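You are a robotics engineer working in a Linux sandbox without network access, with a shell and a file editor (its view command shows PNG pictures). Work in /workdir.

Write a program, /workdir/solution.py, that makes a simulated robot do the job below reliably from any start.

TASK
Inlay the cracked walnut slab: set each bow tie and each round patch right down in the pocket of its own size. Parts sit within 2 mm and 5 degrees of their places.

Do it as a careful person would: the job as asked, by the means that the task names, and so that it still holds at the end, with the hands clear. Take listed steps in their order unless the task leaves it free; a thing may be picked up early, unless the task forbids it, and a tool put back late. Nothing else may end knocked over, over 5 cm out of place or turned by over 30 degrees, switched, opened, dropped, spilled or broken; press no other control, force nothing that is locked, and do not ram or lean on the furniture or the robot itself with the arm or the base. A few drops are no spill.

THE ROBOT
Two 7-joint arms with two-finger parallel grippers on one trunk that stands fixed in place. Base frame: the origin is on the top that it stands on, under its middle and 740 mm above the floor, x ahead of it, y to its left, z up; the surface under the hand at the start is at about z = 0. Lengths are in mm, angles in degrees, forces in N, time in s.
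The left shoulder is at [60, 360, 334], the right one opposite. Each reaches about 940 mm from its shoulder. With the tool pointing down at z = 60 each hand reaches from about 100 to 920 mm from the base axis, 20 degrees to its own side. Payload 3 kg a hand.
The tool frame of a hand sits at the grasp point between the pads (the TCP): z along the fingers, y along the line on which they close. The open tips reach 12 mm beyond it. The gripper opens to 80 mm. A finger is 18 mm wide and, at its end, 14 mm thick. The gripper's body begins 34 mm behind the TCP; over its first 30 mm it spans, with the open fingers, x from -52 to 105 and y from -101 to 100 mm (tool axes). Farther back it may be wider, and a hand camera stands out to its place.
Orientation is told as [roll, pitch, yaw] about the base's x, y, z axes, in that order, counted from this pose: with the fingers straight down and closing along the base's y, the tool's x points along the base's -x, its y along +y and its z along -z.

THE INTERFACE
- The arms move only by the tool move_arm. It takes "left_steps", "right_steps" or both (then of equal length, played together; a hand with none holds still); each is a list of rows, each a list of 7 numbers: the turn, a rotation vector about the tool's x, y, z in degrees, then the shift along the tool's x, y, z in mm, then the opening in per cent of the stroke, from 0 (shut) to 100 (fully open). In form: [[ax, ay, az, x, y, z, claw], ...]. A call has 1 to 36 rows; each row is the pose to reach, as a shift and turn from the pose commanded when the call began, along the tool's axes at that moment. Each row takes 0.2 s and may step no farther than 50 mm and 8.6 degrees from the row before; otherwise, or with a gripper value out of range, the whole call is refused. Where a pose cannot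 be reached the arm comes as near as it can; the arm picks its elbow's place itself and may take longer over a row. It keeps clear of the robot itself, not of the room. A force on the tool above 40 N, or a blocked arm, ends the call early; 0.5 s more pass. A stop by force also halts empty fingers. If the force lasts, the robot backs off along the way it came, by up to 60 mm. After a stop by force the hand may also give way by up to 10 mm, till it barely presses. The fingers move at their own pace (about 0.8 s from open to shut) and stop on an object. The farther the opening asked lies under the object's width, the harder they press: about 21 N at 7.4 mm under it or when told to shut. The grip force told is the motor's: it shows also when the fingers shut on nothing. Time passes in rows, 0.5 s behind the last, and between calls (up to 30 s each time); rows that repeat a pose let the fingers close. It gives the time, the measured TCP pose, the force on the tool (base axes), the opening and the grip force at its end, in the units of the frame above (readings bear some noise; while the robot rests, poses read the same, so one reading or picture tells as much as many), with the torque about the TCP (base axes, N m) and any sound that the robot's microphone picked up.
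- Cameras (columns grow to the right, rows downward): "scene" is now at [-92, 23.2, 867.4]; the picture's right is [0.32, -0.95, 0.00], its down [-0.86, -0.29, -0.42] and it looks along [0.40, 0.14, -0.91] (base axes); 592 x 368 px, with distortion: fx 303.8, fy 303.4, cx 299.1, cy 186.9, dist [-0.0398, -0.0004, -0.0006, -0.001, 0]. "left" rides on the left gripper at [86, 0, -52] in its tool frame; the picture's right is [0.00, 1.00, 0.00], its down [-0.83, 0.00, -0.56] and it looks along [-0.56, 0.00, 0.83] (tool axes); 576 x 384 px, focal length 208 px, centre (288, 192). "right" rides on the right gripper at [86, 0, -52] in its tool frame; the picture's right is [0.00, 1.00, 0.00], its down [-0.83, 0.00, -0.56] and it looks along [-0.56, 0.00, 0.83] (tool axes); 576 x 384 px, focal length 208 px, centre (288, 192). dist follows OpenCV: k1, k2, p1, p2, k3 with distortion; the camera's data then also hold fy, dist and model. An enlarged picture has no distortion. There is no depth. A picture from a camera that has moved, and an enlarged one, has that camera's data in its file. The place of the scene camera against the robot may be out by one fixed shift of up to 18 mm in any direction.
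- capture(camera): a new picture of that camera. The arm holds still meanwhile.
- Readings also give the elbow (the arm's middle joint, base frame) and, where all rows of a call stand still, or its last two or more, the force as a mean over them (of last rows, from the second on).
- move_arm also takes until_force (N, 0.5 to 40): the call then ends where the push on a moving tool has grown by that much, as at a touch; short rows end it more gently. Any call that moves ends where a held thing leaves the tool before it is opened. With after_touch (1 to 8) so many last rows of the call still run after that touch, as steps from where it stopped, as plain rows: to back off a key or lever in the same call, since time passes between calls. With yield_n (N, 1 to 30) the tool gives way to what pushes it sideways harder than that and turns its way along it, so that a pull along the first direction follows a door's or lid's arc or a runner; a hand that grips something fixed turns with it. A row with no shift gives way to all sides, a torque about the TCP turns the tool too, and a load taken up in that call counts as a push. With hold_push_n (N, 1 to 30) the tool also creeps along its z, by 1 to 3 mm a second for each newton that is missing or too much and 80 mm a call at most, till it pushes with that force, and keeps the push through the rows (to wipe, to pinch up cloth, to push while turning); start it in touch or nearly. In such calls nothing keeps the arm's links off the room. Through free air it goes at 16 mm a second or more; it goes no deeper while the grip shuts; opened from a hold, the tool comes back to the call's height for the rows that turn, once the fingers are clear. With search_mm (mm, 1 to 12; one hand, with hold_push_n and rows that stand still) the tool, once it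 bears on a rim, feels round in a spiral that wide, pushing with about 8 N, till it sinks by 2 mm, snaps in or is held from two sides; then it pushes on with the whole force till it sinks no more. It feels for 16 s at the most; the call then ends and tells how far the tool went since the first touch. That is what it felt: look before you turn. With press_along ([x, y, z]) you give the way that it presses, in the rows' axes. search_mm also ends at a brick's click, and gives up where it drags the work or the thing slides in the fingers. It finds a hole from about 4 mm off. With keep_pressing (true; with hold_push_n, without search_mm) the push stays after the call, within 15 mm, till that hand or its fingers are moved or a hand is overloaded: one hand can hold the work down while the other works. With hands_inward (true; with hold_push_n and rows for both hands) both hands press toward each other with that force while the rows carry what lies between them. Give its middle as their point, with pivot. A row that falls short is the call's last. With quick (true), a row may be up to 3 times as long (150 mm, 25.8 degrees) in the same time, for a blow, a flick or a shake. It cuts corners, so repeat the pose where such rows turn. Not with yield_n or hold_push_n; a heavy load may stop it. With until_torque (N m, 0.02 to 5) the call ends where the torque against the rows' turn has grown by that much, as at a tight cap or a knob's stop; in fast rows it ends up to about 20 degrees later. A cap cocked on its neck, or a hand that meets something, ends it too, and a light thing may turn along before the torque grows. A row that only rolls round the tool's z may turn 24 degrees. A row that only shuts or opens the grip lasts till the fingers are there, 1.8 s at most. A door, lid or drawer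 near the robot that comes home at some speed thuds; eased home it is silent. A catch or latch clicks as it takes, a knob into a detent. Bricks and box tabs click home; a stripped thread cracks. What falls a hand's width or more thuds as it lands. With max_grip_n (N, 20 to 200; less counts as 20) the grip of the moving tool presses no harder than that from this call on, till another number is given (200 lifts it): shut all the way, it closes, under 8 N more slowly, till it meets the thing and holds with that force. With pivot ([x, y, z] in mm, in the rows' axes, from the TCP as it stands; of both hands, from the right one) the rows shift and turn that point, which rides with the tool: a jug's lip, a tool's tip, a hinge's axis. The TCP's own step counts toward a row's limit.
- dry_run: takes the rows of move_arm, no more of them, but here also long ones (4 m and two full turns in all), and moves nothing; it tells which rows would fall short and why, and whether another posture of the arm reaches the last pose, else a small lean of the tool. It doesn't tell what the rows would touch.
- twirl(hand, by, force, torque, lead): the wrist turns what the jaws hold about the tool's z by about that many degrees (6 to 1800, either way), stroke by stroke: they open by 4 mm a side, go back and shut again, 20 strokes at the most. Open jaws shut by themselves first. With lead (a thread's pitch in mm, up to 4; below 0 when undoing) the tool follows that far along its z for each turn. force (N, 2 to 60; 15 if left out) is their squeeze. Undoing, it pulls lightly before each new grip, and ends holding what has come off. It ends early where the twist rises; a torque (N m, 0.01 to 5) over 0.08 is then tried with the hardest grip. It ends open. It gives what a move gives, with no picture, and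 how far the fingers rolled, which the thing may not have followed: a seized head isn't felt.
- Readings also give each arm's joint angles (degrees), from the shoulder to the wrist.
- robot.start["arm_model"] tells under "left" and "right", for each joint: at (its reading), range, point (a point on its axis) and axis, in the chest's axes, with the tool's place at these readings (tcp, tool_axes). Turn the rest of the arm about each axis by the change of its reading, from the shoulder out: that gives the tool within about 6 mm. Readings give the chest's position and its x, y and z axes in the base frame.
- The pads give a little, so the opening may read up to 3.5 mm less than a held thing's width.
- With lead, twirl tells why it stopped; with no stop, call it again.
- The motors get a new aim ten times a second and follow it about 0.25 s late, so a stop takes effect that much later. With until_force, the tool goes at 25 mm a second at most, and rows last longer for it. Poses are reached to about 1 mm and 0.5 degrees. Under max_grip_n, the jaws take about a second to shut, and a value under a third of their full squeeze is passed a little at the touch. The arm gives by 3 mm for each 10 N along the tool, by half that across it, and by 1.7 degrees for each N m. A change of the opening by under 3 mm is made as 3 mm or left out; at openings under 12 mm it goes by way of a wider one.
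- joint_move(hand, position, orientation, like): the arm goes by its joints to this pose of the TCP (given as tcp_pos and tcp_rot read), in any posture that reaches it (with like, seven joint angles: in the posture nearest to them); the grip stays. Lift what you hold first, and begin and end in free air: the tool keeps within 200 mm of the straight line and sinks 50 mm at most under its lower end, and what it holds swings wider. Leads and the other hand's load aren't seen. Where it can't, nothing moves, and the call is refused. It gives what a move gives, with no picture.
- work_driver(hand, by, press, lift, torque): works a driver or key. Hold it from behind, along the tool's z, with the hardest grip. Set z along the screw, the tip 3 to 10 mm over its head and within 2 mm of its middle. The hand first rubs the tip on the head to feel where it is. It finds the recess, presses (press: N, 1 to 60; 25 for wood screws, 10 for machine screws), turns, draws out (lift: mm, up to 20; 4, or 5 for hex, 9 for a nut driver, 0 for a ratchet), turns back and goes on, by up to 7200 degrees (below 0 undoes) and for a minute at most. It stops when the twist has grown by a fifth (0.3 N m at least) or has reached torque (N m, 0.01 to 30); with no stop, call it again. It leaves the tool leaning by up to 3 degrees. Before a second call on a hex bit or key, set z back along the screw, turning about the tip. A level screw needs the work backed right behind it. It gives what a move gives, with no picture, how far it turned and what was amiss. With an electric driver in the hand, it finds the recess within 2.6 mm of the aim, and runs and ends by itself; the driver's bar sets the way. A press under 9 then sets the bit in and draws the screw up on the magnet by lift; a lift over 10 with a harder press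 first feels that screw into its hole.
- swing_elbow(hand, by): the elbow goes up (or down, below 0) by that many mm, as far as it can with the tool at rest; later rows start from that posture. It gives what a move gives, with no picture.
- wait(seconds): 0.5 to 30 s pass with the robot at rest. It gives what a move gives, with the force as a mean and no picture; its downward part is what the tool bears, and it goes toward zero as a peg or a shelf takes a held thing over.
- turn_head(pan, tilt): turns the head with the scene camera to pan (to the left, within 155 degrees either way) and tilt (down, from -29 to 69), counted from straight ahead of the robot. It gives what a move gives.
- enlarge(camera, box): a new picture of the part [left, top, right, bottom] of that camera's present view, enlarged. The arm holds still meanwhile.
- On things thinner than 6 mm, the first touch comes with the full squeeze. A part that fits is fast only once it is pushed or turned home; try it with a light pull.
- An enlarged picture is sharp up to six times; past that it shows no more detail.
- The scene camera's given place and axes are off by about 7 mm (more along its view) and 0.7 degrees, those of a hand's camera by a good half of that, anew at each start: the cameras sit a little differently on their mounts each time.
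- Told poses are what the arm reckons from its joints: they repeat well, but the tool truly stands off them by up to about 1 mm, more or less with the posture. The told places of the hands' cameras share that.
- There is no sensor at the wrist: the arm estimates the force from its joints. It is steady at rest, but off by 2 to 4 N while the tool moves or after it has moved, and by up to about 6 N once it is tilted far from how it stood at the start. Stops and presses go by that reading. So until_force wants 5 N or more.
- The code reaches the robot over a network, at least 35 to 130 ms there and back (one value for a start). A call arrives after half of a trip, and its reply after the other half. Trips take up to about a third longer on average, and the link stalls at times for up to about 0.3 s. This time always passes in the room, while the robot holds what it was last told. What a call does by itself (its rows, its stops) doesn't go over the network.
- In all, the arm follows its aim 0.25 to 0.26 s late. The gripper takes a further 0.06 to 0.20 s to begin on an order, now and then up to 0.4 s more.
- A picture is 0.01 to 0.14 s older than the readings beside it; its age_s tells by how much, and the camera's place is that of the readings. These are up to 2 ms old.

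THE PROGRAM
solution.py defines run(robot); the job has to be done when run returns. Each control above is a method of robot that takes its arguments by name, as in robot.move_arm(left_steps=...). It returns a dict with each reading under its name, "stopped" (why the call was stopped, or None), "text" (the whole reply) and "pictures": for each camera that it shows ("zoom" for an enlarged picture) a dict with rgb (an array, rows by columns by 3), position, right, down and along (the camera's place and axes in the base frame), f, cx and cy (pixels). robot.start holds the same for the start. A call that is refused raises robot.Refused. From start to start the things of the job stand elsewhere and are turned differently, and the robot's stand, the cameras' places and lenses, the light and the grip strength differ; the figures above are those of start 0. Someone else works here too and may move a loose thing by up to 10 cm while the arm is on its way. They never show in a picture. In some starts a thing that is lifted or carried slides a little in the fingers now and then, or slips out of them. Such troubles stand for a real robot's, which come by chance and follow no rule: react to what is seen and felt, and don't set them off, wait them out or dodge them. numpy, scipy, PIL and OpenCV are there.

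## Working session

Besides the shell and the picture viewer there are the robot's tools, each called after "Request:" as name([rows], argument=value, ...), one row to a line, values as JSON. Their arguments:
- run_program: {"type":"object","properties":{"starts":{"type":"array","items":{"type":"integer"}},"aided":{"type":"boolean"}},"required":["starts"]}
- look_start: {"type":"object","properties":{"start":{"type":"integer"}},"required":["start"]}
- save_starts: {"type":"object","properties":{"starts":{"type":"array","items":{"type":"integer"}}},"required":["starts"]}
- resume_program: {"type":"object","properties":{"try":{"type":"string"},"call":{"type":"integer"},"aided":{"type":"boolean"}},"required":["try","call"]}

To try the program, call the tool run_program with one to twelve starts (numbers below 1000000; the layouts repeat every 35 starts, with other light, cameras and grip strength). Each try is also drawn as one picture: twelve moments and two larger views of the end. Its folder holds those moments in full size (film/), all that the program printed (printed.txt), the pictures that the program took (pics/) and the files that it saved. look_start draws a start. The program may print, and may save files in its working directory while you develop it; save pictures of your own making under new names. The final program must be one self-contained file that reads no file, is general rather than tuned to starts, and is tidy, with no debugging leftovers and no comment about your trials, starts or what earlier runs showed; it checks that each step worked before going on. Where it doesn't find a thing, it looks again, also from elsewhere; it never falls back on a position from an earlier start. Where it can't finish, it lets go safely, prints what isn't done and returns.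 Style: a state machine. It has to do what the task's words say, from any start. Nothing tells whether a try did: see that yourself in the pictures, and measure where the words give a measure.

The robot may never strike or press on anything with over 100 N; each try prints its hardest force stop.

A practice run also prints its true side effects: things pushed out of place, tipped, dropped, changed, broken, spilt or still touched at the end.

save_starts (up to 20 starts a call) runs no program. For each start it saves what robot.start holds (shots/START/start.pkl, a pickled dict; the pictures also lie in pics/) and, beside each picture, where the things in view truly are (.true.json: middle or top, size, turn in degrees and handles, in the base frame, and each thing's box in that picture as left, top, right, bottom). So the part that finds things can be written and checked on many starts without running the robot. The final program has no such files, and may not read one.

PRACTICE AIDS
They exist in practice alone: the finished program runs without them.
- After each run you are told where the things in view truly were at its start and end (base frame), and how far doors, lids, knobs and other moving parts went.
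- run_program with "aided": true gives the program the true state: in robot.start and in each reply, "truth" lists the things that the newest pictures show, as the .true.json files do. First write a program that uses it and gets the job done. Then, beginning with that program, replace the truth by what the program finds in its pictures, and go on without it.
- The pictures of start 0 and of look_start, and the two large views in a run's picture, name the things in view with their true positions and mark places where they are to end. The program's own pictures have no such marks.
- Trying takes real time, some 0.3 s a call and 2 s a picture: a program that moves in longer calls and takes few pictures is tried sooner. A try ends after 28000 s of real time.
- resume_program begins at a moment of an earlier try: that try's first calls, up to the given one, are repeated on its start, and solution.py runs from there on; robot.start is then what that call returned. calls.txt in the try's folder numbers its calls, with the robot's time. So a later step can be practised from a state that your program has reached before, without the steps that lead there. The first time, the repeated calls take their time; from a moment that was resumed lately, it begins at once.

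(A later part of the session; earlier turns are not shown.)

```bash
cd /workdir; cat > dev/show.sh <<'E'
#!/bin/bash
# show.sh run from to
sed -n "$2,$3p" runs/$1/log.txt | sed -E "s/'press_along': \[[^]]*\]//; s/np\.float64//g; s/\{'until_force': ([0-9]+)\}/uf\1/; s/the force on the tool changed by as much as was asked.*/touch/; s/\((left|right) hand\)//" | cut -c1-${4:-230}
E
chmod +x dev/show.sh; dev/show.sh 018_start11 740 960
```

```text
#519 t742.2 joint l  [437.8, 230.4, 225.6] [-8.0, -6.0, -130.4] F [1.2, -1.1, -1.5] w 0.0 q [11, -11, 7, 147, 5, 54, -116] ['stops so far: 1, the hardest at 45 N']
#520 t744.4 joint l  [288.1, 146.5, 144.9] [0.0, -15.0, 149.7] F [-0.7, -1.6, 0.8] w 0.0 q [34, -12, 8, 162, 7, 45, -174] ['stops so far: 1, the hardest at 45 N']
#521 t745.8 joint l  [288.4, 146.8, 64.9] [0.0, -15.1, 149.9] F [-0.1, 0.2, 0.4] w 0.0 q [34, 5, 8, 161, 5, 28, -173] ['stops so far: 1, the hardest at 45 N']
#522 t747.3 move_ l  [288.3, 146.8, 64.9] [0.0, -15.1, 149.9] F [-0.1, 0.2, 0.3] w 36.0 q [34, 5, 8, 161, 5, 28, -173] ['stops so far: 1, the hardest at 45 N']
#523 enlarge left pic77
  fit fit_part [278.9 151.8  10.5] 0.0 seen 1.0 agree 1.0 scale 1.0
== PICK ('round', 20)
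#524 t748.7 move_ l uf10 [284.5, 147.9, 48.8] [0.0, -15.1, 149.9] F [1.0, 0.2, 0.9] w 36.0 q [34, 8, 8, 162, 4, 25, -172] ['stops so far: 1, the hardest at 45 N']
#525 t750.4 move_ l uf10 [279.3, 152.2, 24.4] [0.0, -14.8, 150.2] F [1.1, -1.4, -1.0] w 36.0 q [34, 14, 8, 162, 4, 20, -171] ['stops so far: 1, the hardest at 45 N']
#526 t751.6 move_ l  [279.3, 152.2, 24.4] [0.0, -14.8, 150.2] F [1.1, -1.4, -0.8] w 19.2 q [34, 14, 8, 162, 4, 20, -171] ['stops so far: 1, the hardest at 45 N']
#527 t752.8 move_ l  [287.9, 146.2, 65.1] [-0.1, -14.9, 150.2] F [-0.2, -0.3, -0.4] w 19.2 q [33, 5, 9, 162, 5, 28, -172] ['stops so far: 1, the hardest at 45 N']
#528 enlarge left pic78
  fit measure_in_hand [287.6 146.1  51.5] -0.0 seen 0.86 agree 1.0 scale 1.0
  inhand [ 3.3  0.3 13.2] [-0.239  0.015 -0.971]
== CARRY ('round', 20)
#529 t754.9 joint l  [320.6, 93.7, 87.6] [-0.1, -14.8, 150.1] F [0.2, -0.6, -1.0] w 19.2 q [34, 7, 10, 151, 4, 36, -169] ['stops so far: 1, the hardest at 45 N']
#530 t756.0 joint l  [348.0, 42.5, 115.3] [-0.1, -14.9, 150.1] F [-0.5, -1.6, 0.5] w 19.2 q [35, 10, 12, 141, 3, 44, -166] ['stops so far: 1, the hardest at 45 N']
#531 t757.2 joint l  [340.3, -61.6, 114.2] [-3.3, -13.7, 151.4] F [-0.3, -0.3, -0.7] w 19.2 q [34, 21, 22, 126, -6, 49, -149] ['stops so far: 1, the hardest at 45 N']
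#532 t758.5 joint l  [317.1, -161.7, 116.8] [-4.3, -11.4, 154.1] F [-0.4, -0.2, -0.3] w 19.2 q [36, 32, 29, 110, -14, 54, -134] ['stops so far: 1, the hardest at 45 N']
#533 t759.8 joint l  [293.6, -250.0, 130.1] [-2.3, -9.1, 160.7] F [0.2, -0.2, -0.6] w 19.2 q [37, 43, 37, 95, -23, 59, -118] ['stops so far: 1, the hardest at 45 N']
#534 t761.0 joint l  [286.8, -320.8, 149.5] [0.7, -8.6, 172.0] F [-0.8, -1.0, -0.8] w 19.2 q [38, 54, 44, 79, -30, 64, -103] ['stops so far: 1, the hardest at 45 N']
#535 t762.3 joint l  [307.7, -366.6, 161.2] [3.0, -10.4, -171.5] F [-0.6, -0.3, 0.6] w 19.2 q [39, 64, 52, 64, -38, 68, -87] ['stops so far: 1, the hardest at 45 N']
#536 t763.5 joint l  [359.3, -381.1, 150.2] [1.0, -13.7, -150.3] F [0.1, -1.2, -1.0] w 19.2 q [40, 74, 59, 49, -45, 73, -72] ['stops so far: 1, the hardest at 45 N']
#537 t764.7 joint l  [302.3, -384.1, 119.9] [0.6, -13.2, -149.8] F [0.4, -0.8, -0.1] w 19.2 q [39, 73, 58, 61, -46, 66, -64] ['stops so far: 1, the hardest at 45 N']
#538 joint_move REFUSED it found no way there; nothing moved
#539 t766.0 wait r {'seconds': 0.6} [489.9, -620.2, 429.7] [0.1, 0.1, -30.1] F [1.5, 0.5, -0.1] w 0.0 q [-30, -11, -1, 116, 0, 75, -1] ['stops so far: 1, the hardest at 45 N']
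20 mm round patch: no way to the pocket
== SET_DOWN ('round', 20)
#540 t767.9 joint l  [301.9, -384.4, 150.7] [0.6, -13.2, -149.8] F [0.0, -0.6, -0.8] w 19.2 q [40, 69, 56, 61, -42, 67, -65] ['stops so far: 1, the hardest at 45 N']
#541 t769.1 joint l  [279.5, -361.3, 128.3] [-0.1, -8.5, -139.1] F [0.9, -1.3, -0.5] w 19.2 q [42, 59, 44, 74, -35, 58, -52] ['stops so far: 1, the hardest at 45 N']
#542 t770.3 joint l  [291.9, -314.0, 102.0] [0.3, -4.5, -124.2] F [0.9, -0.2, -0.3] w 19.2 q [43, 50, 34, 88, -30, 48, -38] ['stops so far: 1, the hardest at 45 N']
#543 t771.5 joint l  [331.3, -248.2, 87.3] [2.1, -2.4, -105.2] F [-0.1, -0.4, -1.7] w 19.2 q [44, 41, 24, 102, -25, 39, -24] ['stops so far: 1, the hardest at 45 N']
#544 t772.7 joint l  [383.0, -168.1, 90.5] [4.3, -3.4, -83.0] F [0.2, -0.2, 0.0] w 19.2 q [45, 32, 13, 115, -19, 30, -11] ['stops so far: 1, the hardest at 45 N']
#545 t774.1 joint l  [430.7, -75.0, 106.5] [5.0, -8.0, -57.7] F [-1.0, 0.0, 0.9] w 19.2 q [46, 22, 3, 128, -14, 21, 4] ['stops so far: 1, the hardest at 45 N']
#546 t775.3 joint l  [459.1, 25.4, 129.5] [0.7, -14.0, -29.9] F [-0.8, -0.6, -1.0] w 19.2 q [49, 13, -9, 142, -6, 11, 17] ['stops so far: 1, the hardest at 45 N']
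#547 t776.6 joint l  [429.2, 64.2, 101.7] [-2.1, -13.9, -29.9] F [0.0, 0.0, -0.6] w 18.9 q [48, 12, -7, 151, 13, 3, -1] ['stops so far: 1, the hardest at 45 N']
#548 t777.9 joint l  [399.6, 129.3, 79.0] [0.6, -13.8, -30.0] F [-0.2, -0.5, -0.6] w 18.9 q [48, 12, -4, 159, 36, -5, -22] ['stops so far: 1, the hardest at 45 N']
#549 enlarge left pic79
  fit measure_in_hand [401.6 127.9  63. ] 179.9 seen 0.82 agree 1.0 scale 1.0
#550 t780.3 move_ l uf10 [398.0, 131.2, 38.9] [-0.3, -14.0, -29.8] F [-0.5, -1.2, 0.0] w 18.9 q [27, 21, 14, 158, 30, -14, -21] ['stops so far: 1, the hardest at 45 N']
#551 t782.1 move_ l uf6 [398.3, 131.3, 26.5] [-0.8, -14.1, -29.7] F [0.6, 0.2, -1.1] w 18.9 q [24, 24, 16, 157, 28, -16, -20] ['stops so far: 1, the hardest at 45 N', 'stopped in row 6 : touch
#552 t783.4 wait r {'seconds': 0.6} [489.9, -620.3, 429.8] [0.1, 0.1, -30.1] F [2.9, 1.5, 0.0] w 0.0 q [-30, -11, -1, 116, 0, 75, -1] ['stops so far: 1, the hardest at 45 N']
#553 t784.9 move_ l  [398.3, 131.3, 26.4] [-0.8, -14.1, -29.7] F [0.5, 0.2, -1.2] w 36.0 q [24, 24, 16, 157, 28, -16, -20] ['stops so far: 1, the hardest at 45 N']
#554 t785.8 move_ l  [394.4, 134.2, 46.0] [-0.8, -14.1, -29.7] F [0.1, -1.1, -1.2] w 36.0 q [25, 19, 16, 159, 29, -14, -20] ['stops so far: 1, the hardest at 45 N']
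#555 t787.0 move_ l  [400.1, 128.9, 79.0] [0.7, -13.9, -29.8] F [0.2, -0.3, -0.5] w 36.0 q [48, 12, -5, 159, 35, -5, -22] ['stops so far: 1, the hardest at 45 N']
== CHOOSE ('round', 20)
  way left [328.9, 212.4, 24.3, -30.0] tilt 15 cost 347 w 20 36 taker None
== APPROACH ('round', 20)
#556 t790.4 joint l  [380.4, 140.8, 69.3] [3.0, -4.5, -90.2] F [1.1, -0.6, -0.3] w 36.0 q [42, 10, -4, 160, 22, 6, -74] ['stops so far: 1, the hardest at 45 N']
#557 t792.4 joint l  [358.5, 167.1, 64.3] [-3.1, -5.0, -150.1] F [-0.1, -1.8, -1.1] w 36.0 q [33, 8, 0, 160, 10, 18, -126] ['stops so far: 1, the hardest at 45 N']
#558 t794.5 joint l  [338.3, 207.4, 64.5] [0.1, -14.9, 150.0] F [0.4, -0.8, -0.3] w 36.0 q [25, 6, 4, 160, -1, 29, -180] ['stops so far: 1, the hardest at 45 N']
#559 t795.5 move_ l  [338.2, 207.3, 64.5] [0.1, -14.9, 150.1] F [0.5, -0.7, -0.3] w 36.0 q [25, 6, 4, 160, -1, 29, -180] ['stops so far: 1, the hardest at 45 N']
#560 enlarge left pic80
  fit fit_part [329.2 212.3  10.6] 0.0 seen 1.0 agree 1.0 scale 1.001
== PICK ('round', 20)
#561 t797.0 move_ l uf10 [334.6, 208.6, 49.5] [0.1, -14.9, 150.1] F [0.2, 0.3, -0.7] w 36.0 q [29, 9, 0, 161, 0, 26, -181] ['stops so far: 1, the hardest at 45 N']
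#562 t798.6 move_ l uf10 [329.0, 212.5, 24.5] [-0.2, -15.0, 149.9] F [-0.4, -0.2, -0.2] w 36.0 q [29, 14, 0, 160, -2, 21, -180] ['stops so far: 1, the hardest at 45 N']
#563 t800.1 move_ l  [329.0, 212.4, 24.5] [-0.2, -15.0, 149.9] F [-0.4, -0.2, -0.3] w 19.2 q [29, 14, 0, 160, -2, 21, -180] ['stops so far: 1, the hardest at 45 N']
#564 t801.3 move_ l  [339.1, 207.6, 65.0] [-0.2, -15.1, 149.9] F [0.3, -0.2, -1.5] w 19.2 q [28, 6, 0, 160, -1, 29, -180] ['stops so far: 1, the hardest at 45 N']
#565 enlarge left pic81
  fit measure_in_hand [339.3 206.8  51.1] 0.0 seen 0.83 agree 1.0 scale 1.0
  inhand [ 4.2  0.6 13.3] [-0.251  0.012 -0.968]
== CARRY ('round', 20)
#566 t803.9 joint l  [339.3, 207.2, 95.3] [-0.3, -14.8, 149.9] F [0.7, -0.4, -1.4] w 19.2 q [28, -1, 1, 161, -1, 35, -180] ['stops so far: 1, the hardest at 45 N']
#567 t805.1 wait r {'seconds': 0.6} [489.9, -620.3, 429.8] [0.1, 0.1, -30.1] F [2.7, 1.5, -0.3] w 0.0 q [-30, -11, -1, 116, 0, 75, -1] ['stops so far: 1, the hardest at 45 N']
#568 t807.1 joint l  [350.0, 202.1, 152.7] [-0.2, -14.8, 149.9] F [1.0, -1.5, -0.9] w 19.2 q [28, -10, 1, 158, -1, 46, -181] ['stops so far: 1, the hardest at 45 N']
#569 t808.2 joint l  [350.6, 202.2, 213.5] [-0.3, -14.8, 149.9] F [-0.3, -0.3, -0.1] w 19.2 q [28, -19, 1, 156, 0, 58, -181] ['stops so far: 1, the hardest at 45 N']
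#570 t809.3 joint l  [338.9, 207.4, 275.4] [-0.3, -14.8, 149.9] F [0.7, -0.2, -1.1] w 19.2 q [28, -28, 0, 153, 0, 70, -181] ['stops so far: 1, the hardest at 45 N']
#571 t811.3 joint l  [366.8, 139.1, 277.0] [-12.3, -16.1, 150.0] F [1.7, 0.2, -1.4] w 19.2 q [31, -15, 9, 141, -8, 71, -169] ['stops so far: 1, the hardest at 45 N']
#572 t812.5 joint l  [373.8, 49.0, 263.5] [-20.0, -14.8, 148.0] F [0.3, 1.6, 0.9] w 19.2 q [34, -2, 16, 129, -15, 73, -158] ['stops so far: 1, the hardest at 45 N']
#573 t813.7 joint l  [354.1, -49.6, 242.8] [-23.1, -11.6, 145.1] F [-0.2, 1.1, 0.3] w 19.2 q [32, 11, 30, 118, -22, 75, -146] ['stops so far: 1, the hardest at 45 N']
#574 t814.9 joint l  [315.0, -145.1, 224.3] [-21.1, -7.7, 143.5] F [-0.4, 0.4, 0.2] w 19.2 q [34, 24, 38, 106, -28, 76, -134] ['stops so far: 1, the hardest at 45 N']
#575 t816.1 joint l  [268.3, -229.2, 214.9] [-15.9, -4.3, 145.5] F [0.8, 0.6, 0.2] w 19.2 q [36, 37, 47, 94, -35, 78, -122] ['stops so far: 1, the hardest at 45 N']
#576 joint_move REFUSED it found no way there; nothing moved
#577 t817.4 wait r {'seconds': 0.6} [489.9, -620.1, 429.7] [0.1, 0.1, -30.1] F [1.7, 0.5, -1.1] w 0.0 q [-30, -11, -1, 116, 0, 75, -1] ['stops so far: 1, the hardest at 45 N']
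#578 t819.1 joint l  [255.8, -252.1, 152.4] [-9.3, -7.5, 158.4] F [-0.9, -0.1, -0.5] w 19.2 q [26, 57, 63, 91, -48, 78, -103] ['stops so far: 1, the hardest at 45 N']
#579 t821.3 joint l  [298.3, -276.8, 150.6] [0.8, -14.5, 179.4] F [-0.7, -1.5, -0.4] w 19.2 q [15, 77, 80, 87, -62, 78, -84] ['stops so far: 1, the hardest at 45 N']
#580 t823.3 joint l  [273.7, -335.1, 129.4] [1.2, -15.0, 179.4] F [2.6, -1.1, -0.2] w 19.2 q [27, 78, 75, 73, -59, 77, -86] ['stops so far: 1, the hardest at 45 N']
#581 t824.5 joint l  [239.1, -379.6, 100.3] [0.8, -14.8, 179.5] F [1.1, -0.3, 0.4] w 19.2 q [40, 82, 72, 59, -58, 77, -88] ['stops so far: 1, the hardest at 45 N']
== AIM ('round', 20)
#582 enlarge left pic82
  fit measure_in_hand [ 239.1 -380.9   86.5] 29.9 seen 0.8 agree 1.0 scale 1.0
#583 enlarge left pic83
  fit fit_pocket [ 240.3 -380.8   39.4] -0.0 seen 1.0 agree 1.0 scale 1.0
  inhand [ 3.5  1.1 13.4] [-0.257  0.012 -0.966]
  pocket [240.3, -380.8, 39.0, -0.0] goal [240.4, -379.5, 53.3, -0.5]
== INSERT ('round', 20)
#584 t825.6 move_ l  [240.8, -379.4, 84.3] [0.9, -14.8, 179.5] F [1.3, -1.9, -0.7] w 19.2 q [40, 83, 71, 58, -59, 76, -89] ['stops so far: 1, the hardest at 45 N']
#585 t826.6 move_ l  [240.4, -379.5, 71.1] [0.4, -14.6, 179.6] F [0.9, -0.4, -0.9] w 19.2 q [41, 84, 70, 57, -59, 75, -89] ['stops so far: 1, the hardest at 45 N']
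#586 t828.6 move_ l uf7 [240.2, -380.2, 53.7] [0.8, -14.9, 179.5] F [-0.4, 0.2, 0.3] w 19.2 q [41, 85, 69, 56, -59, 74, -90] ['stops so far: 1, the hardest at 45 N', 'stopped in row 6 : touch
#587 t829.8 move_ l {'hold_push_n': 14, } [240.2, -380.4, 53.5] [0.6, -14.9, 179.6] F [-1.9, 7.0, 13.9] w 19.2 q [42, 85, 68, 56, -58, 74, -90] ['stops so far: 1, the hardest at 45 N']
#588 t831.0 wait r {'seconds': 0.6} [489.8, -620.1, 429.9] [0.1, 0.1, -30.1] F [2.4, 1.2, -0.3] w 0.0 q [-30, -11, -1, 116, 0, 75, -1] ['stops so far: 1, the hardest at 45 N']
#589 t832.7 move_ l  [240.2, -380.3, 53.7] [0.7, -14.9, 179.5] F [-0.1, -0.6, -0.1] w 29.1 q [42, 85, 68, 56, -58, 74, -90] ['stops so far: 1, the hardest at 45 N']
#590 t834.0 move_ l  [240.3, -379.6, 72.2] [0.7, -14.8, 179.6] F [0.5, -0.7, 0.2] w 29.4 q [41, 84, 69, 58, -58, 75, -89] ['stops so far: 1, the hardest at 45 N']
== PRESS ('round', 20)
#591 t835.4 move_ l  [240.5, -379.7, 72.3] [0.7, -14.8, 179.6] F [0.4, -0.8, 0.1] w 0.0 q [41, 84, 69, 58, -58, 75, -89] ['stops so far: 1, the hardest at 45 N']
#592 t837.0 move_ l uf8 [235.9, -381.0, 64.1] [0.8, -14.7, 179.6] F [1.2, 1.1, 6.1] w 0.0 q [41, 84, 68, 57, -58, 74, -89] ['stops so far: 1, the hardest at 45 N']
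#593 t838.0 move_ l  [234.7, -380.5, 91.0] [0.7, -14.8, 179.6] F [0.1, -1.1, -0.6] w 0.0 q [41, 82, 69, 59, -56, 75, -88] ['stops so far: 1, the hardest at 45 N']
20 mm round patch: stands 0.2 mm off its seat
== RECOVER ('round', 20)
#594 t841.1 joint l  [293.2, -276.7, 141.3] [0.9, -14.9, 179.6] F [0.9, 0.0, -0.9] w 0.0 q [16, 72, 74, 88, -56, 73, -86] ['stops so far: 1, the hardest at 45 N']
#595 t843.0 joint l  [237.3, -272.6, 98.8] [-20.4, -5.9, -127.3] F [0.3, -1.4, -1.6] w 0.0 q [30, 61, 54, 87, -32, 68, -40] ['stops so far: 1, the hardest at 45 N']
#596 t844.9 joint l  [229.2, -285.0, 108.4] [-18.5, 13.7, -73.4] F [-0.6, -0.4, -0.9] w 0.0 q [43, 52, 37, 85, -11, 65, 6] ['stops so far: 1, the hardest at 45 N']
#597 t846.8 joint l  [242.7, -321.7, 178.4] [-7.9, 20.6, -13.8] F [-0.5, -1.3, -2.5] w 0.0 q [55, 42, 19, 83, 10, 62, 53] ['stops so far: 1, the hardest at 45 N']
#598 t849.0 joint l  [258.4, -362.4, 310.5] [-0.1, 30.1, 44.9] F [0.6, -1.5, -1.7] w 0.0 q [67, 31, 3, 83, 31, 57, 99] ['stops so far: 1, the hardest at 45 N']
#599 t849.9 joint l  [258.3, -362.7, 281.5] [-0.2, 30.2, 44.8] F [0.7, -1.8, -0.6] w 0.0 q [67, 33, 3, 84, 32, 54, 97] ['stops so far: 1, the hardest at 45 N']
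#600 t851.7 move_ l  [258.2, -362.8, 280.5] [-0.1, 30.1, 44.8] F [0.6, -2.6, -1.2] w 80.0 q [67, 33, 3, 84, 32, 54, 97] ['stops so far: 1, the hardest at 45 N']
#601 enlarge left pic84
  strays [('round', [240.0, -381.0, 50.0], 346)] leaflet [594.9, -157.1, 26.5, 92.0]
  parts 1 [(20, [400.0, 129.6, 10.5, 180.0])]
== CHOOSE ('round', 20)
== EXAMINE ('round', 20)
#602 t853.1 joint l  [262.6, -359.5, 201.6] [-0.1, 30.2, 44.8] F [1.8, -2.1, -1.7] w 80.0 q [69, 38, 1, 87, 37, 48, 91] ['stops so far: 1, the hardest at 45 N']
#603 enlarge left pic85
#604 t855.0 joint l  [323.2, -255.3, 251.4] [-0.3, 30.2, 44.8] F [1.1, -2.2, -1.1] w 80.0 q [58, 22, 4, 104, 37, 51, 83] ['stops so far: 1, the hardest at 45 N']
#605 t856.9 joint l  [289.3, -299.0, 233.0] [-17.1, 14.9, -18.7] F [0.3, -0.9, -0.9] w 80.0 q [57, 31, 10, 92, 21, 56, 38] ['stops so far: 1, the hardest at 45 N']
#606 t858.8 joint l  [268.7, -333.7, 217.4] [-15.0, -1.0, -74.7] F [1.4, -1.4, -1.9] w 80.0 q [57, 39, 17, 81, 5, 62, -7] ['stops so far: 1, the hardest at 45 N']
#607 joint_move REFUSED it found no way there; nothing moved
#608 t860.1 wait r {'seconds': 0.6} [489.9, -619.7, 429.5] [0.1, 0.1, -30.1] F [2.2, 1.8, -0.4] w 0.0 q [-30, -11, -1, 116, 0, 75, -1] ['stops so far: 1, the hardest at 45 N']
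#609 t861.6 joint l  [267.6, -334.2, 296.9] [-15.0, -1.0, -74.5] F [0.7, -1.8, -1.4] w 80.0 q [57, 36, 18, 75, 5, 70, -5] ['stops so far: 1, the hardest at 45 N']
#610 t863.5 joint l  [267.9, -362.9, 286.8] [-4.4, -5.8, -129.4] F [-0.7, -1.4, -0.4] w 80.0 q [58, 44, 24, 62, -9, 76, -52] ['stops so far: 1, the hardest at 45 N']
#611 t865.4 joint l  [287.5, -382.1, 276.2] [-0.1, -0.3, -179.9] F [-0.1, -1.3, 0.7] w 80.0 q [60, 53, 27, 49, -21, 82, -100] ['stops so far: 1, the hardest at 45 N']
#612 joint_move REFUSED it found no way there; nothing moved
#613 t866.7 wait r {'seconds': 0.6} [489.9, -619.7, 429.5] [0.1, 0.1, -30.1] F [2.1, 1.9, -0.5] w 0.0 q [-30, -11, -1, 116, 0, 75, -1] ['stops so far: 1, the hardest at 45 N']
#614 joint_move REFUSED it found no way there; nothing moved
#615 t868.1 wait r {'seconds': 0.6} [489.9, -619.7, 429.5] [0.1, 0.1, -30.1] F [2.1, 1.9, -0.4] w 0.0 q [-30, -11, -1, 116, 0, 75, -1] ['stops so far: 1, the hardest at 45 N']
#616 t870.0 joint l  [442.0, -241.8, 350.1] [0.4, 4.4, -140.1] F [-0.5, -0.5, -0.4] w 80.0 q [44, 32, 21, 72, -16, 78, -75] ['stops so far: 1, the hardest at 45 N']
#617 t871.6 joint l  [538.3, -36.7, 398.2] [3.1, 6.0, -95.6] F [-0.3, 0.8, 0.1] w 80.0 q [31, 12, 12, 94, -9, 76, -51] ['stops so far: 1, the hardest at 45 N']
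#618 t873.8 joint l  [541.9, 183.4, 417.0] [4.4, 3.2, -48.1] F [2.0, 0.4, 0.2] w 80.0 q [12, -8, 9, 115, -4, 74, -26] ['stops so far: 1, the hardest at 45 N']
#619 t875.4 joint l  [460.2, 359.4, 399.9] [-0.1, -0.2, 0.0] F [1.0, -0.4, -0.2] w 80.0 q [-2, -29, 2, 137, 1, 71, -1] ['stops so far: 1, the hardest at 45 N']
#620 t876.6 joint l  [495.2, 479.8, 419.2] [-0.3, 0.0, 15.0] F [-0.7, -0.3, -0.7] w 80.0 q [-15, -20, 0, 126, 0, 73, -1] ['stops so far: 1, the hardest at 45 N']
#621 t877.8 joint l  [490.3, 619.8, 429.7] [-0.4, 0.1, 30.0] F [-1.0, -1.6, -0.4] w 80.0 q [-28, -11, -3, 116, 0, 75, -1] ['stops so far: 1, the hardest at 45 N']
#622 t879.4 joint r  [395.3, -507.9, 309.8] [3.2, 14.7, -36.2] F [2.2, -0.1, -1.2] w 0.0 q [-25, -22, -2, 143, 5, 73, 8] ['stops so far: 1, the hardest at 45 N']
#623 t881.0 joint r  [262.3, -403.9, 200.8] [0.2, 30.1, -44.8] F [1.8, 1.3, -1.3] w 0.0 q [-21, -33, -1, 169, 11, 72, 17] ['stops so far: 1, the hardest at 45 N']
#624 t882.8 move_ r  [262.3, -403.8, 200.9] [0.2, 30.0, -44.9] F [3.0, 0.8, -1.0] w 80.0 q [-21, -33, -1, 169, 11, 72, 17] ['stops so far: 1, the hardest at 45 N']
#625 enlarge right pic86
#626 t884.2 joint r  [271.6, -381.4, 201.4] [0.0, 30.0, 0.2] F [2.0, -0.7, -0.7] w 80.0 q [-4, -29, 0, 166, -2, 73, -3] ['stops so far: 1, the hardest at 45 N']
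#627 enlarge right pic87
#628 t886.0 joint r  [262.7, -359.0, 200.6] [-0.2, 29.9, 45.0] F [2.1, 0.1, 0.4] w 80.0 q [24, -37, -12, 171, -22, 73, -17] ['stops so far: 1, the hardest at 45 N']
#629 enlarge right pic88
  strays [] leaflet [594.9, -157.1, 26.5, 92.0]
  parts 2 [(20, [400.0, 129.6, 10.5, 180.0]), (20, [240.1, -380.8, 49.5, 79.5, 0])]
== CHOOSE ('round', 20)
  way left [400.0, 129.6, 24.4, -0.0] tilt 15 cost 398 w 20 36 taker None
== APPROACH ('round', 20)
#630 t889.8 joint r  [409.8, -449.6, 313.9] [-5.0, 15.2, 4.1] F [2.1, 1.0, 0.4] w 80.0 q [-3, -24, -6, 144, -11, 74, -9] ['stops so far: 1, the hardest at 45 N']
#631 t891.4 joint r  [490.4, -620.9, 430.2] [-0.1, 0.0, -30.0] F [1.2, 0.6, -0.7] w 80.0 q [-30, -11, -1, 116, 0, 75, -1] ['stops so far: 1, the hardest at 45 N']
#632 t893.9 joint l  [494.5, 481.1, 418.9] [-0.5, 0.2, 14.9] F [0.0, -0.8, -0.4] w 80.0 q [-16, -20, 0, 126, 0, 73, -1] ['stops so far: 1, the hardest at 45 N']
#633 t895.0 joint l  [459.4, 360.5, 400.2] [0.1, -0.2, -0.2] F [-0.2, -0.8, -0.9] w 80.0 q [-2, -29, 2, 137, 1, 71, -1] ['stops so far: 1, the hardest at 45 N']
#634 t897.1 joint l  [489.5, 273.3, 292.6] [-5.6, 0.1, -61.7] F [0.6, -1.0, -1.3] w 80.0 q [8, -14, 2, 139, 4, 59, -54] ['stops so far: 1, the hardest at 45 N']
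#635 t899.9 joint l  [470.4, 189.3, 178.5] [-7.4, -7.3, -120.6] F [-0.2, -1.4, -0.2] w 80.0 q [17, 1, 4, 141, 8, 47, -106] ['stops so far: 1, the hardest at 45 N']
#636 t901.9 joint l  [410.6, 129.4, 64.5] [0.1, -15.1, -179.9] F [-0.1, -0.8, -0.3] w 80.0 q [24, 16, 7, 143, 10, 34, -158] ['stops so far: 1, the hardest at 45 N']
#637 t903.4 move_ l  [410.7, 129.4, 64.7] [0.1, -15.1, 179.9] F [-0.2, -0.8, -0.6] w 36.3 q [24, 16, 7, 143, 10, 34, -158] ['stops so far: 1, the hardest at 45 N']
#638 enlarge left pic89
  fit fit_part [399.3 130.   10.6] 180.0 seen 1.0 agree 1.0 scale 1.0
== PICK ('round', 20)
#639 t904.8 move_ l uf10 [405.9, 130.5, 49.4] [0.1, -15.1, 179.9] F [1.3, -1.6, -2.0] w 36.3 q [24, 18, 7, 144, 11, 32, -158] ['stops so far: 1, the hardest at 45 N']
#640 t906.5 move_ l uf10 [400.0, 129.9, 24.3] [-0.4, -14.9, -179.5] F [0.4, -2.7, -0.2] w 36.3 q [25, 22, 7, 143, 10, 28, -157] ['stops so far: 1, the hardest at 45 N']
#641 t907.7 move_ l  [399.5, 130.0, 24.4] [-0.4, -14.9, -179.5] F [0.1, -2.4, 0.1] w 19.2 q [25, 22, 8, 144, 10, 28, -157] ['stops so far: 1, the hardest at 45 N']
#642 t909.0 move_ l  [410.4, 129.5, 65.1] [0.1, -15.0, 179.9] F [1.1, -1.8, -0.6] w 19.2 q [23, 16, 8, 143, 10, 34, -158] ['stops so far: 1, the hardest at 45 N']
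#643 enlarge left pic90
  fit measure_in_hand [410.5 128.7  51.4] 179.5 seen 0.82 agree 0.93 scale 1.0
  inhand [ 3.7  0.8 13.2] [-0.252  0.002 -0.968]
== CARRY ('round', 20)
#644 t911.2 joint l  [418.5, 125.5, 123.4] [0.1, -15.0, 179.8] F [0.4, -1.5, -1.1] w 19.2 q [22, 8, 8, 142, 10, 43, -157] ['stops so far: 1, the hardest at 45 N']
#645 t912.3 joint l  [418.7, 124.9, 184.1] [0.1, -15.0, 179.9] F [0.5, -0.6, -0.3] w 19.2 q [22, 0, 9, 141, 10, 53, -156] ['stops so far: 1, the hardest at 45 N']
#646 t913.4 joint l  [409.4, 128.8, 245.9] [0.1, -15.0, 179.9] F [-1.1, -1.8, -0.8] w 19.2 q [28, -8, 3, 140, 9, 62, -155] ['stops so far: 1, the hardest at 45 N']
#647 t914.6 joint l  [387.4, 69.1, 182.7] [-15.2, -18.0, 174.3] F [-0.5, 1.2, -0.7] w 19.2 q [25, 7, 17, 131, -4, 66, -143] ['stops so far: 1, the hardest at 45 N']
#648 t915.9 joint l  [348.2, -0.8, 127.6] [-23.4, -19.3, 167.1] F [-0.8, 0.2, -0.5] w 19.2 q [22, 23, 32, 122, -18, 70, -130] ['stops so far: 1, the hardest at 45 N']
#649 t917.2 joint l  [298.5, -77.3, 94.8] [-23.7, -18.5, 160.8] F [-0.2, 0.0, 0.2] w 18.9 q [21, 39, 45, 112, -31, 74, -118] ['stops so far: 1, the hardest at 45 N']
#650 t918.4 joint l  [256.9, -157.4, 94.2] [-17.5, -15.4, 158.8] F [0.2, 0.2, -0.1] w 18.9 q [19, 54, 59, 104, -44, 77, -106] ['stops so far: 1, the hardest at 45 N']
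#651 t919.7 joint l  [251.5, -229.6, 120.6] [-8.5, -12.6, 165.2] F [-0.1, -0.7, -0.1] w 18.9 q [16, 71, 74, 94, -59, 82, -93] ['stops so far: 1, the hardest at 45 N']
#652 t920.9 joint l  [300.0, -276.4, 149.8] [0.0, -14.6, -179.8] F [-0.7, -0.8, -0.6] w 18.9 q [14, 83, 85, 86, -68, 83, -82] ['stops so far: 1, the hardest at 45 N']
#653 t922.1 joint l  [274.9, -338.6, 135.4] [1.3, -14.6, 179.7] F [-0.4, 1.7, -0.5] w 18.9 q [27, 84, 82, 71, -67, 82, -84] ['stops so far: 1, the hardest at 45 N']
#654 t923.4 joint l  [240.1, -380.3, 100.0] [0.2, -14.4, -179.6] F [-0.4, -2.3, -1.4] w 18.9 q [39, 90, 84, 57, -72, 83, -85] ['stops so far: 1, the hardest at 45 N']
== AIM ('round', 20)
#655 enlarge left pic91
  fit measure_in_hand [ 240.  -381.1   80.8] -179.9 seen 0.87 agree 0.94 scale 1.0
#656 enlarge left pic92
  fit fit_pocket [ 240.5 -380.6   39.4] -0.0 seen 1.0 agree 0.59 scale 1.0
  inhand [ 4.7  0.7 18.6] [-0.25   0.006 -0.968]
  pocket [240.5, -380.6, 39.0, -0.0] goal [240.7, -379.7, 58.7, 0.4]
== INSERT ('round', 20)
#657 t924.5 move_ l  [240.2, -379.5, 88.8] [0.2, -14.4, -179.5] F [-1.8, -1.9, 0.0] w 18.9 q [39, 90, 83, 57, -72, 82, -85] ['stops so far: 1, the hardest at 45 N']
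#658 t925.3 move_ l  [240.9, -379.4, 79.3] [0.6, -14.6, -179.6] F [0.5, -0.5, 4.3] w 18.9 q [39, 89, 80, 58, -69, 80, -86] ['stops so far: 1, the hardest at 45 N']
#659 t926.6 move_ l uf7 [240.4, -380.3, 77.8] [0.6, -14.6, -179.6] F [0.2, -2.1, -0.5] w 19.2 q [39, 88, 77, 57, -67, 79, -87] ['stops so far: 1, the hardest at 45 N', 'stopped in row 3 : touch
#660 t927.8 wait r {'seconds': 0.6} [490.0, -619.9, 429.6] [-0.1, 0.0, -30.0] F [1.5, 0.8, 0.3] w 80.0 q [-30, -11, -1, 116, 0, 74, -1] ['stops so far: 1, the hardest at 45 N']
#661 t929.2 move_ l  [240.5, -380.1, 108.4] [0.6, -14.6, -179.6] F [-0.3, -0.3, 0.1] w 19.2 q [39, 84, 75, 59, -62, 79, -86] ['stops so far: 1, the hardest at 45 N']
20 mm round patch: didn't go in
== CARRY ('round', 20)
#662 t930.4 joint l  [240.7, -379.9, 106.1] [0.5, -14.6, -179.6] F [-0.1, -0.5, -1.1] w 19.2 q [39, 87, 81, 58, -68, 82, -86] ['stops so far: 1, the hardest at 45 N']
== AIM ('round', 20)
#663 enlarge left pic93
  fit measure_in_hand [ 240.6 -380.7   90.3] -179.8 seen 0.86 agree 1.0 scale 1.0
#664 enlarge left pic94
  fit fit_pocket [ 240.4 -380.7   39.4] -0.0 seen 1.0 agree 0.58 scale 1.0
  inhand [ 3.9  0.7 15.4] [-0.234  0.06  -0.97 ]
  pocket [240.4, -380.7, 39.0, -0.0] goal [240.2, -379.1, 55.3, -0.3]
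== INSERT ('round', 20)
#665 t931.7 move_ l  [239.7, -378.8, 85.1] [3.2, -13.6, 179.7] F [-1.1, -1.7, -1.8] w 19.2 q [36, 87, 77, 63, -68, 75, -85] ['stops so far: 1, the hardest at 45 N']
#666 t932.5 move_ l  [240.9, -379.3, 76.4] [3.8, -13.3, 179.6] F [0.5, -0.1, 5.6] w 19.2 q [36, 87, 76, 63, -68, 74, -85] ['stops so far: 1, the hardest at 45 N']
#667 t933.7 move_ l uf7 [241.6, -379.9, 76.2] [3.8, -13.3, 179.6] F [0.6, -1.3, 1.3] w 19.2 q [37, 85, 72, 63, -64, 72, -86] ['stops so far: 1, the hardest at 45 N', 'stopped in row 3 : touch
#668 t934.9 wait r {'seconds': 0.6} [489.9, -620.0, 429.6] [-0.1, 0.0, -30.0] F [1.4, 0.9, 0.4] w 80.0 q [-30, -11, -1, 116, 0, 74, -1] ['stops so far: 1, the hardest at 45 N']
#669 t936.1 move_ l  [240.3, -379.6, 105.8] [3.8, -13.3, 179.6] F [0.8, -0.1, -0.5] w 19.2 q [36, 82, 73, 64, -62, 73, -85] ['stops so far: 1, the hardest at 45 N']
20 mm round patch: didn't go in
== CARRY ('round', 20)
#670 joint_move REFUSED it found no way there; nothing moved
#671 t937.6 wait r {'seconds': 0.6} [490.0, -619.9, 429.6] [-0.1, 0.0, -30.0] F [1.3, 0.9, 0.3] w 80.0 q [-30, -11, -1, 116, 0, 74, -1] ['stops so far: 1, the hardest at 45 N']
20 mm round patch: no way to the pocket
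== SET_DOWN ('round', 20)
#672 t940.3 joint l  [212.9, -338.9, 139.4] [4.9, -13.8, 179.3] F [-0.7, -1.8, -1.3] w 19.2 q [26, 76, 75, 83, -61, 70, -78] ['stops so far: 1, the hardest at 45 N']
#673 t941.6 joint l  [179.4, -275.2, 155.8] [3.9, -13.4, 179.6] F [0.0, -1.3, 0.1] w 19.2 q [17, 68, 76, 102, -58, 64, -72] ['stops so far: 1, the hardest at 45 N']
#674 t942.9 joint l  [198.7, -205.1, 111.1] [-6.8, -10.4, 171.4] F [0.2, -0.9, -0.2] w 19.2 q [19, 53, 63, 109, -45, 63, -87] ['stops so far: 1, the hardest at 45 N']
#675 t944.0 joint l  [248.8, -130.1, 94.7] [-15.6, -11.0, 168.8] F [0.3, -1.1, -1.7] w 19.2 q [20, 41, 52, 115, -34, 63, -101] ['stops so far: 1, the hardest at 45 N']
#676 t945.2 joint l  [305.7, -54.7, 109.8] [-20.2, -12.1, 170.5] F [-0.6, -0.1, -0.7] w 19.2 q [22, 28, 40, 122, -23, 63, -114] ['stops so far: 1, the hardest at 45 N']
#677 t946.4 joint l  [355.4, 15.8, 151.3] [-18.7, -14.0, 174.8] F [0.0, -0.4, 0.1] w 19.2 q [22, 14, 29, 129, -11, 62, -129] ['stops so far: 1, the hardest at 45 N']
#678 t947.6 joint l  [386.5, 78.7, 204.6] [-10.5, -14.5, 178.2] F [-1.1, -0.8, -0.8] w 19.2 q [21, 1, 20, 136, 0, 62, -143] ['stops so far: 1, the hardest at 45 N']
#679 t948.9 joint l  [399.5, 131.3, 260.9] [3.5, -13.8, 179.3] F [0.4, -1.7, -1.1] w 19.2 q [26, -13, 4, 142, 12, 61, -157] ['stops so far: 1, the hardest at 45 N']
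#680 t949.9 joint l  [405.8, 122.5, 201.8] [4.8, -14.3, 179.0] F [0.5, -1.6, -1.0] w 19.2 q [26, -5, 5, 144, 15, 52, -160] ['stops so far: 1, the hardest at 45 N']
#681 t951.0 joint l  [405.3, 121.5, 140.8] [4.7, -14.3, 178.9] F [0.3, 0.6, -0.6] w 19.2 q [26, 3, 5, 146, 16, 42, -162] ['stops so far: 1, the hardest at 45 N']
#682 t952.0 joint l  [399.9, 130.8, 80.9] [3.6, -13.6, 179.5] F [0.0, -2.9, -0.1] w 19.2 q [31, 12, 1, 147, 18, 33, -164] ['stops so far: 1, the hardest at 45 N']
```

```bash
cd /workdir; sed -i "s/| cut -c1/| sed -E \"s\/'stops so far[^']*',? ?\/\/\" | cut -c1/" dev/show.sh; grep -n "stops so far" runs/018_start11/log.txt | head -1 | cut -c1-30; for s in 11 13 15; do grep -n -B4 -A2 "the force on the tool \(rose\|was\|exceed\)\|over 40\|above 40\|too" runs/018_start$s/log.txt | grep -v "touch" | head -0; done; grep -ho "stopped in row[^']*" runs/018_*/log.txt | sed -E 's/[0-9.]+/N/g' | cut -c1-110 | sort | uniq -c;  for s in 11 13 15; do grep -n -m1 "so far: 1" runs/018_start$s/log.txt | cut -c1-10; grep -n -m1 "so far: 2" runs/018_start$s/log.txt | cut -c1-10; done
```

```text
722:#505 t717.4 move_ r {'hold
     15 stopped in row N (left hand): it sank and bears again, or is held from two sides; the commanded pose is now th
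    107 stopped in row N (left hand): the force on the tool changed by as much as was asked; the commanded pose now li
      1 stopped in row N (left hand): the held thing left the tool; the commanded pose is now the measured one
     28 stopped in row N (right hand): it sank and bears again, or is held from two sides; the commanded pose is now t
    132 stopped in row N (right hand): the force on the tool changed by as much as was asked; the commanded pose now l
      4 stopped in row N (right hand): the force on the tool passed its limit at N N (the readings are from after the
      1 stopped in row N (right hand): the held thing left the tool; the commanded pose is now the measured one
722:#505 t
307:#218 t
854:#591 t
610:#408 t
```

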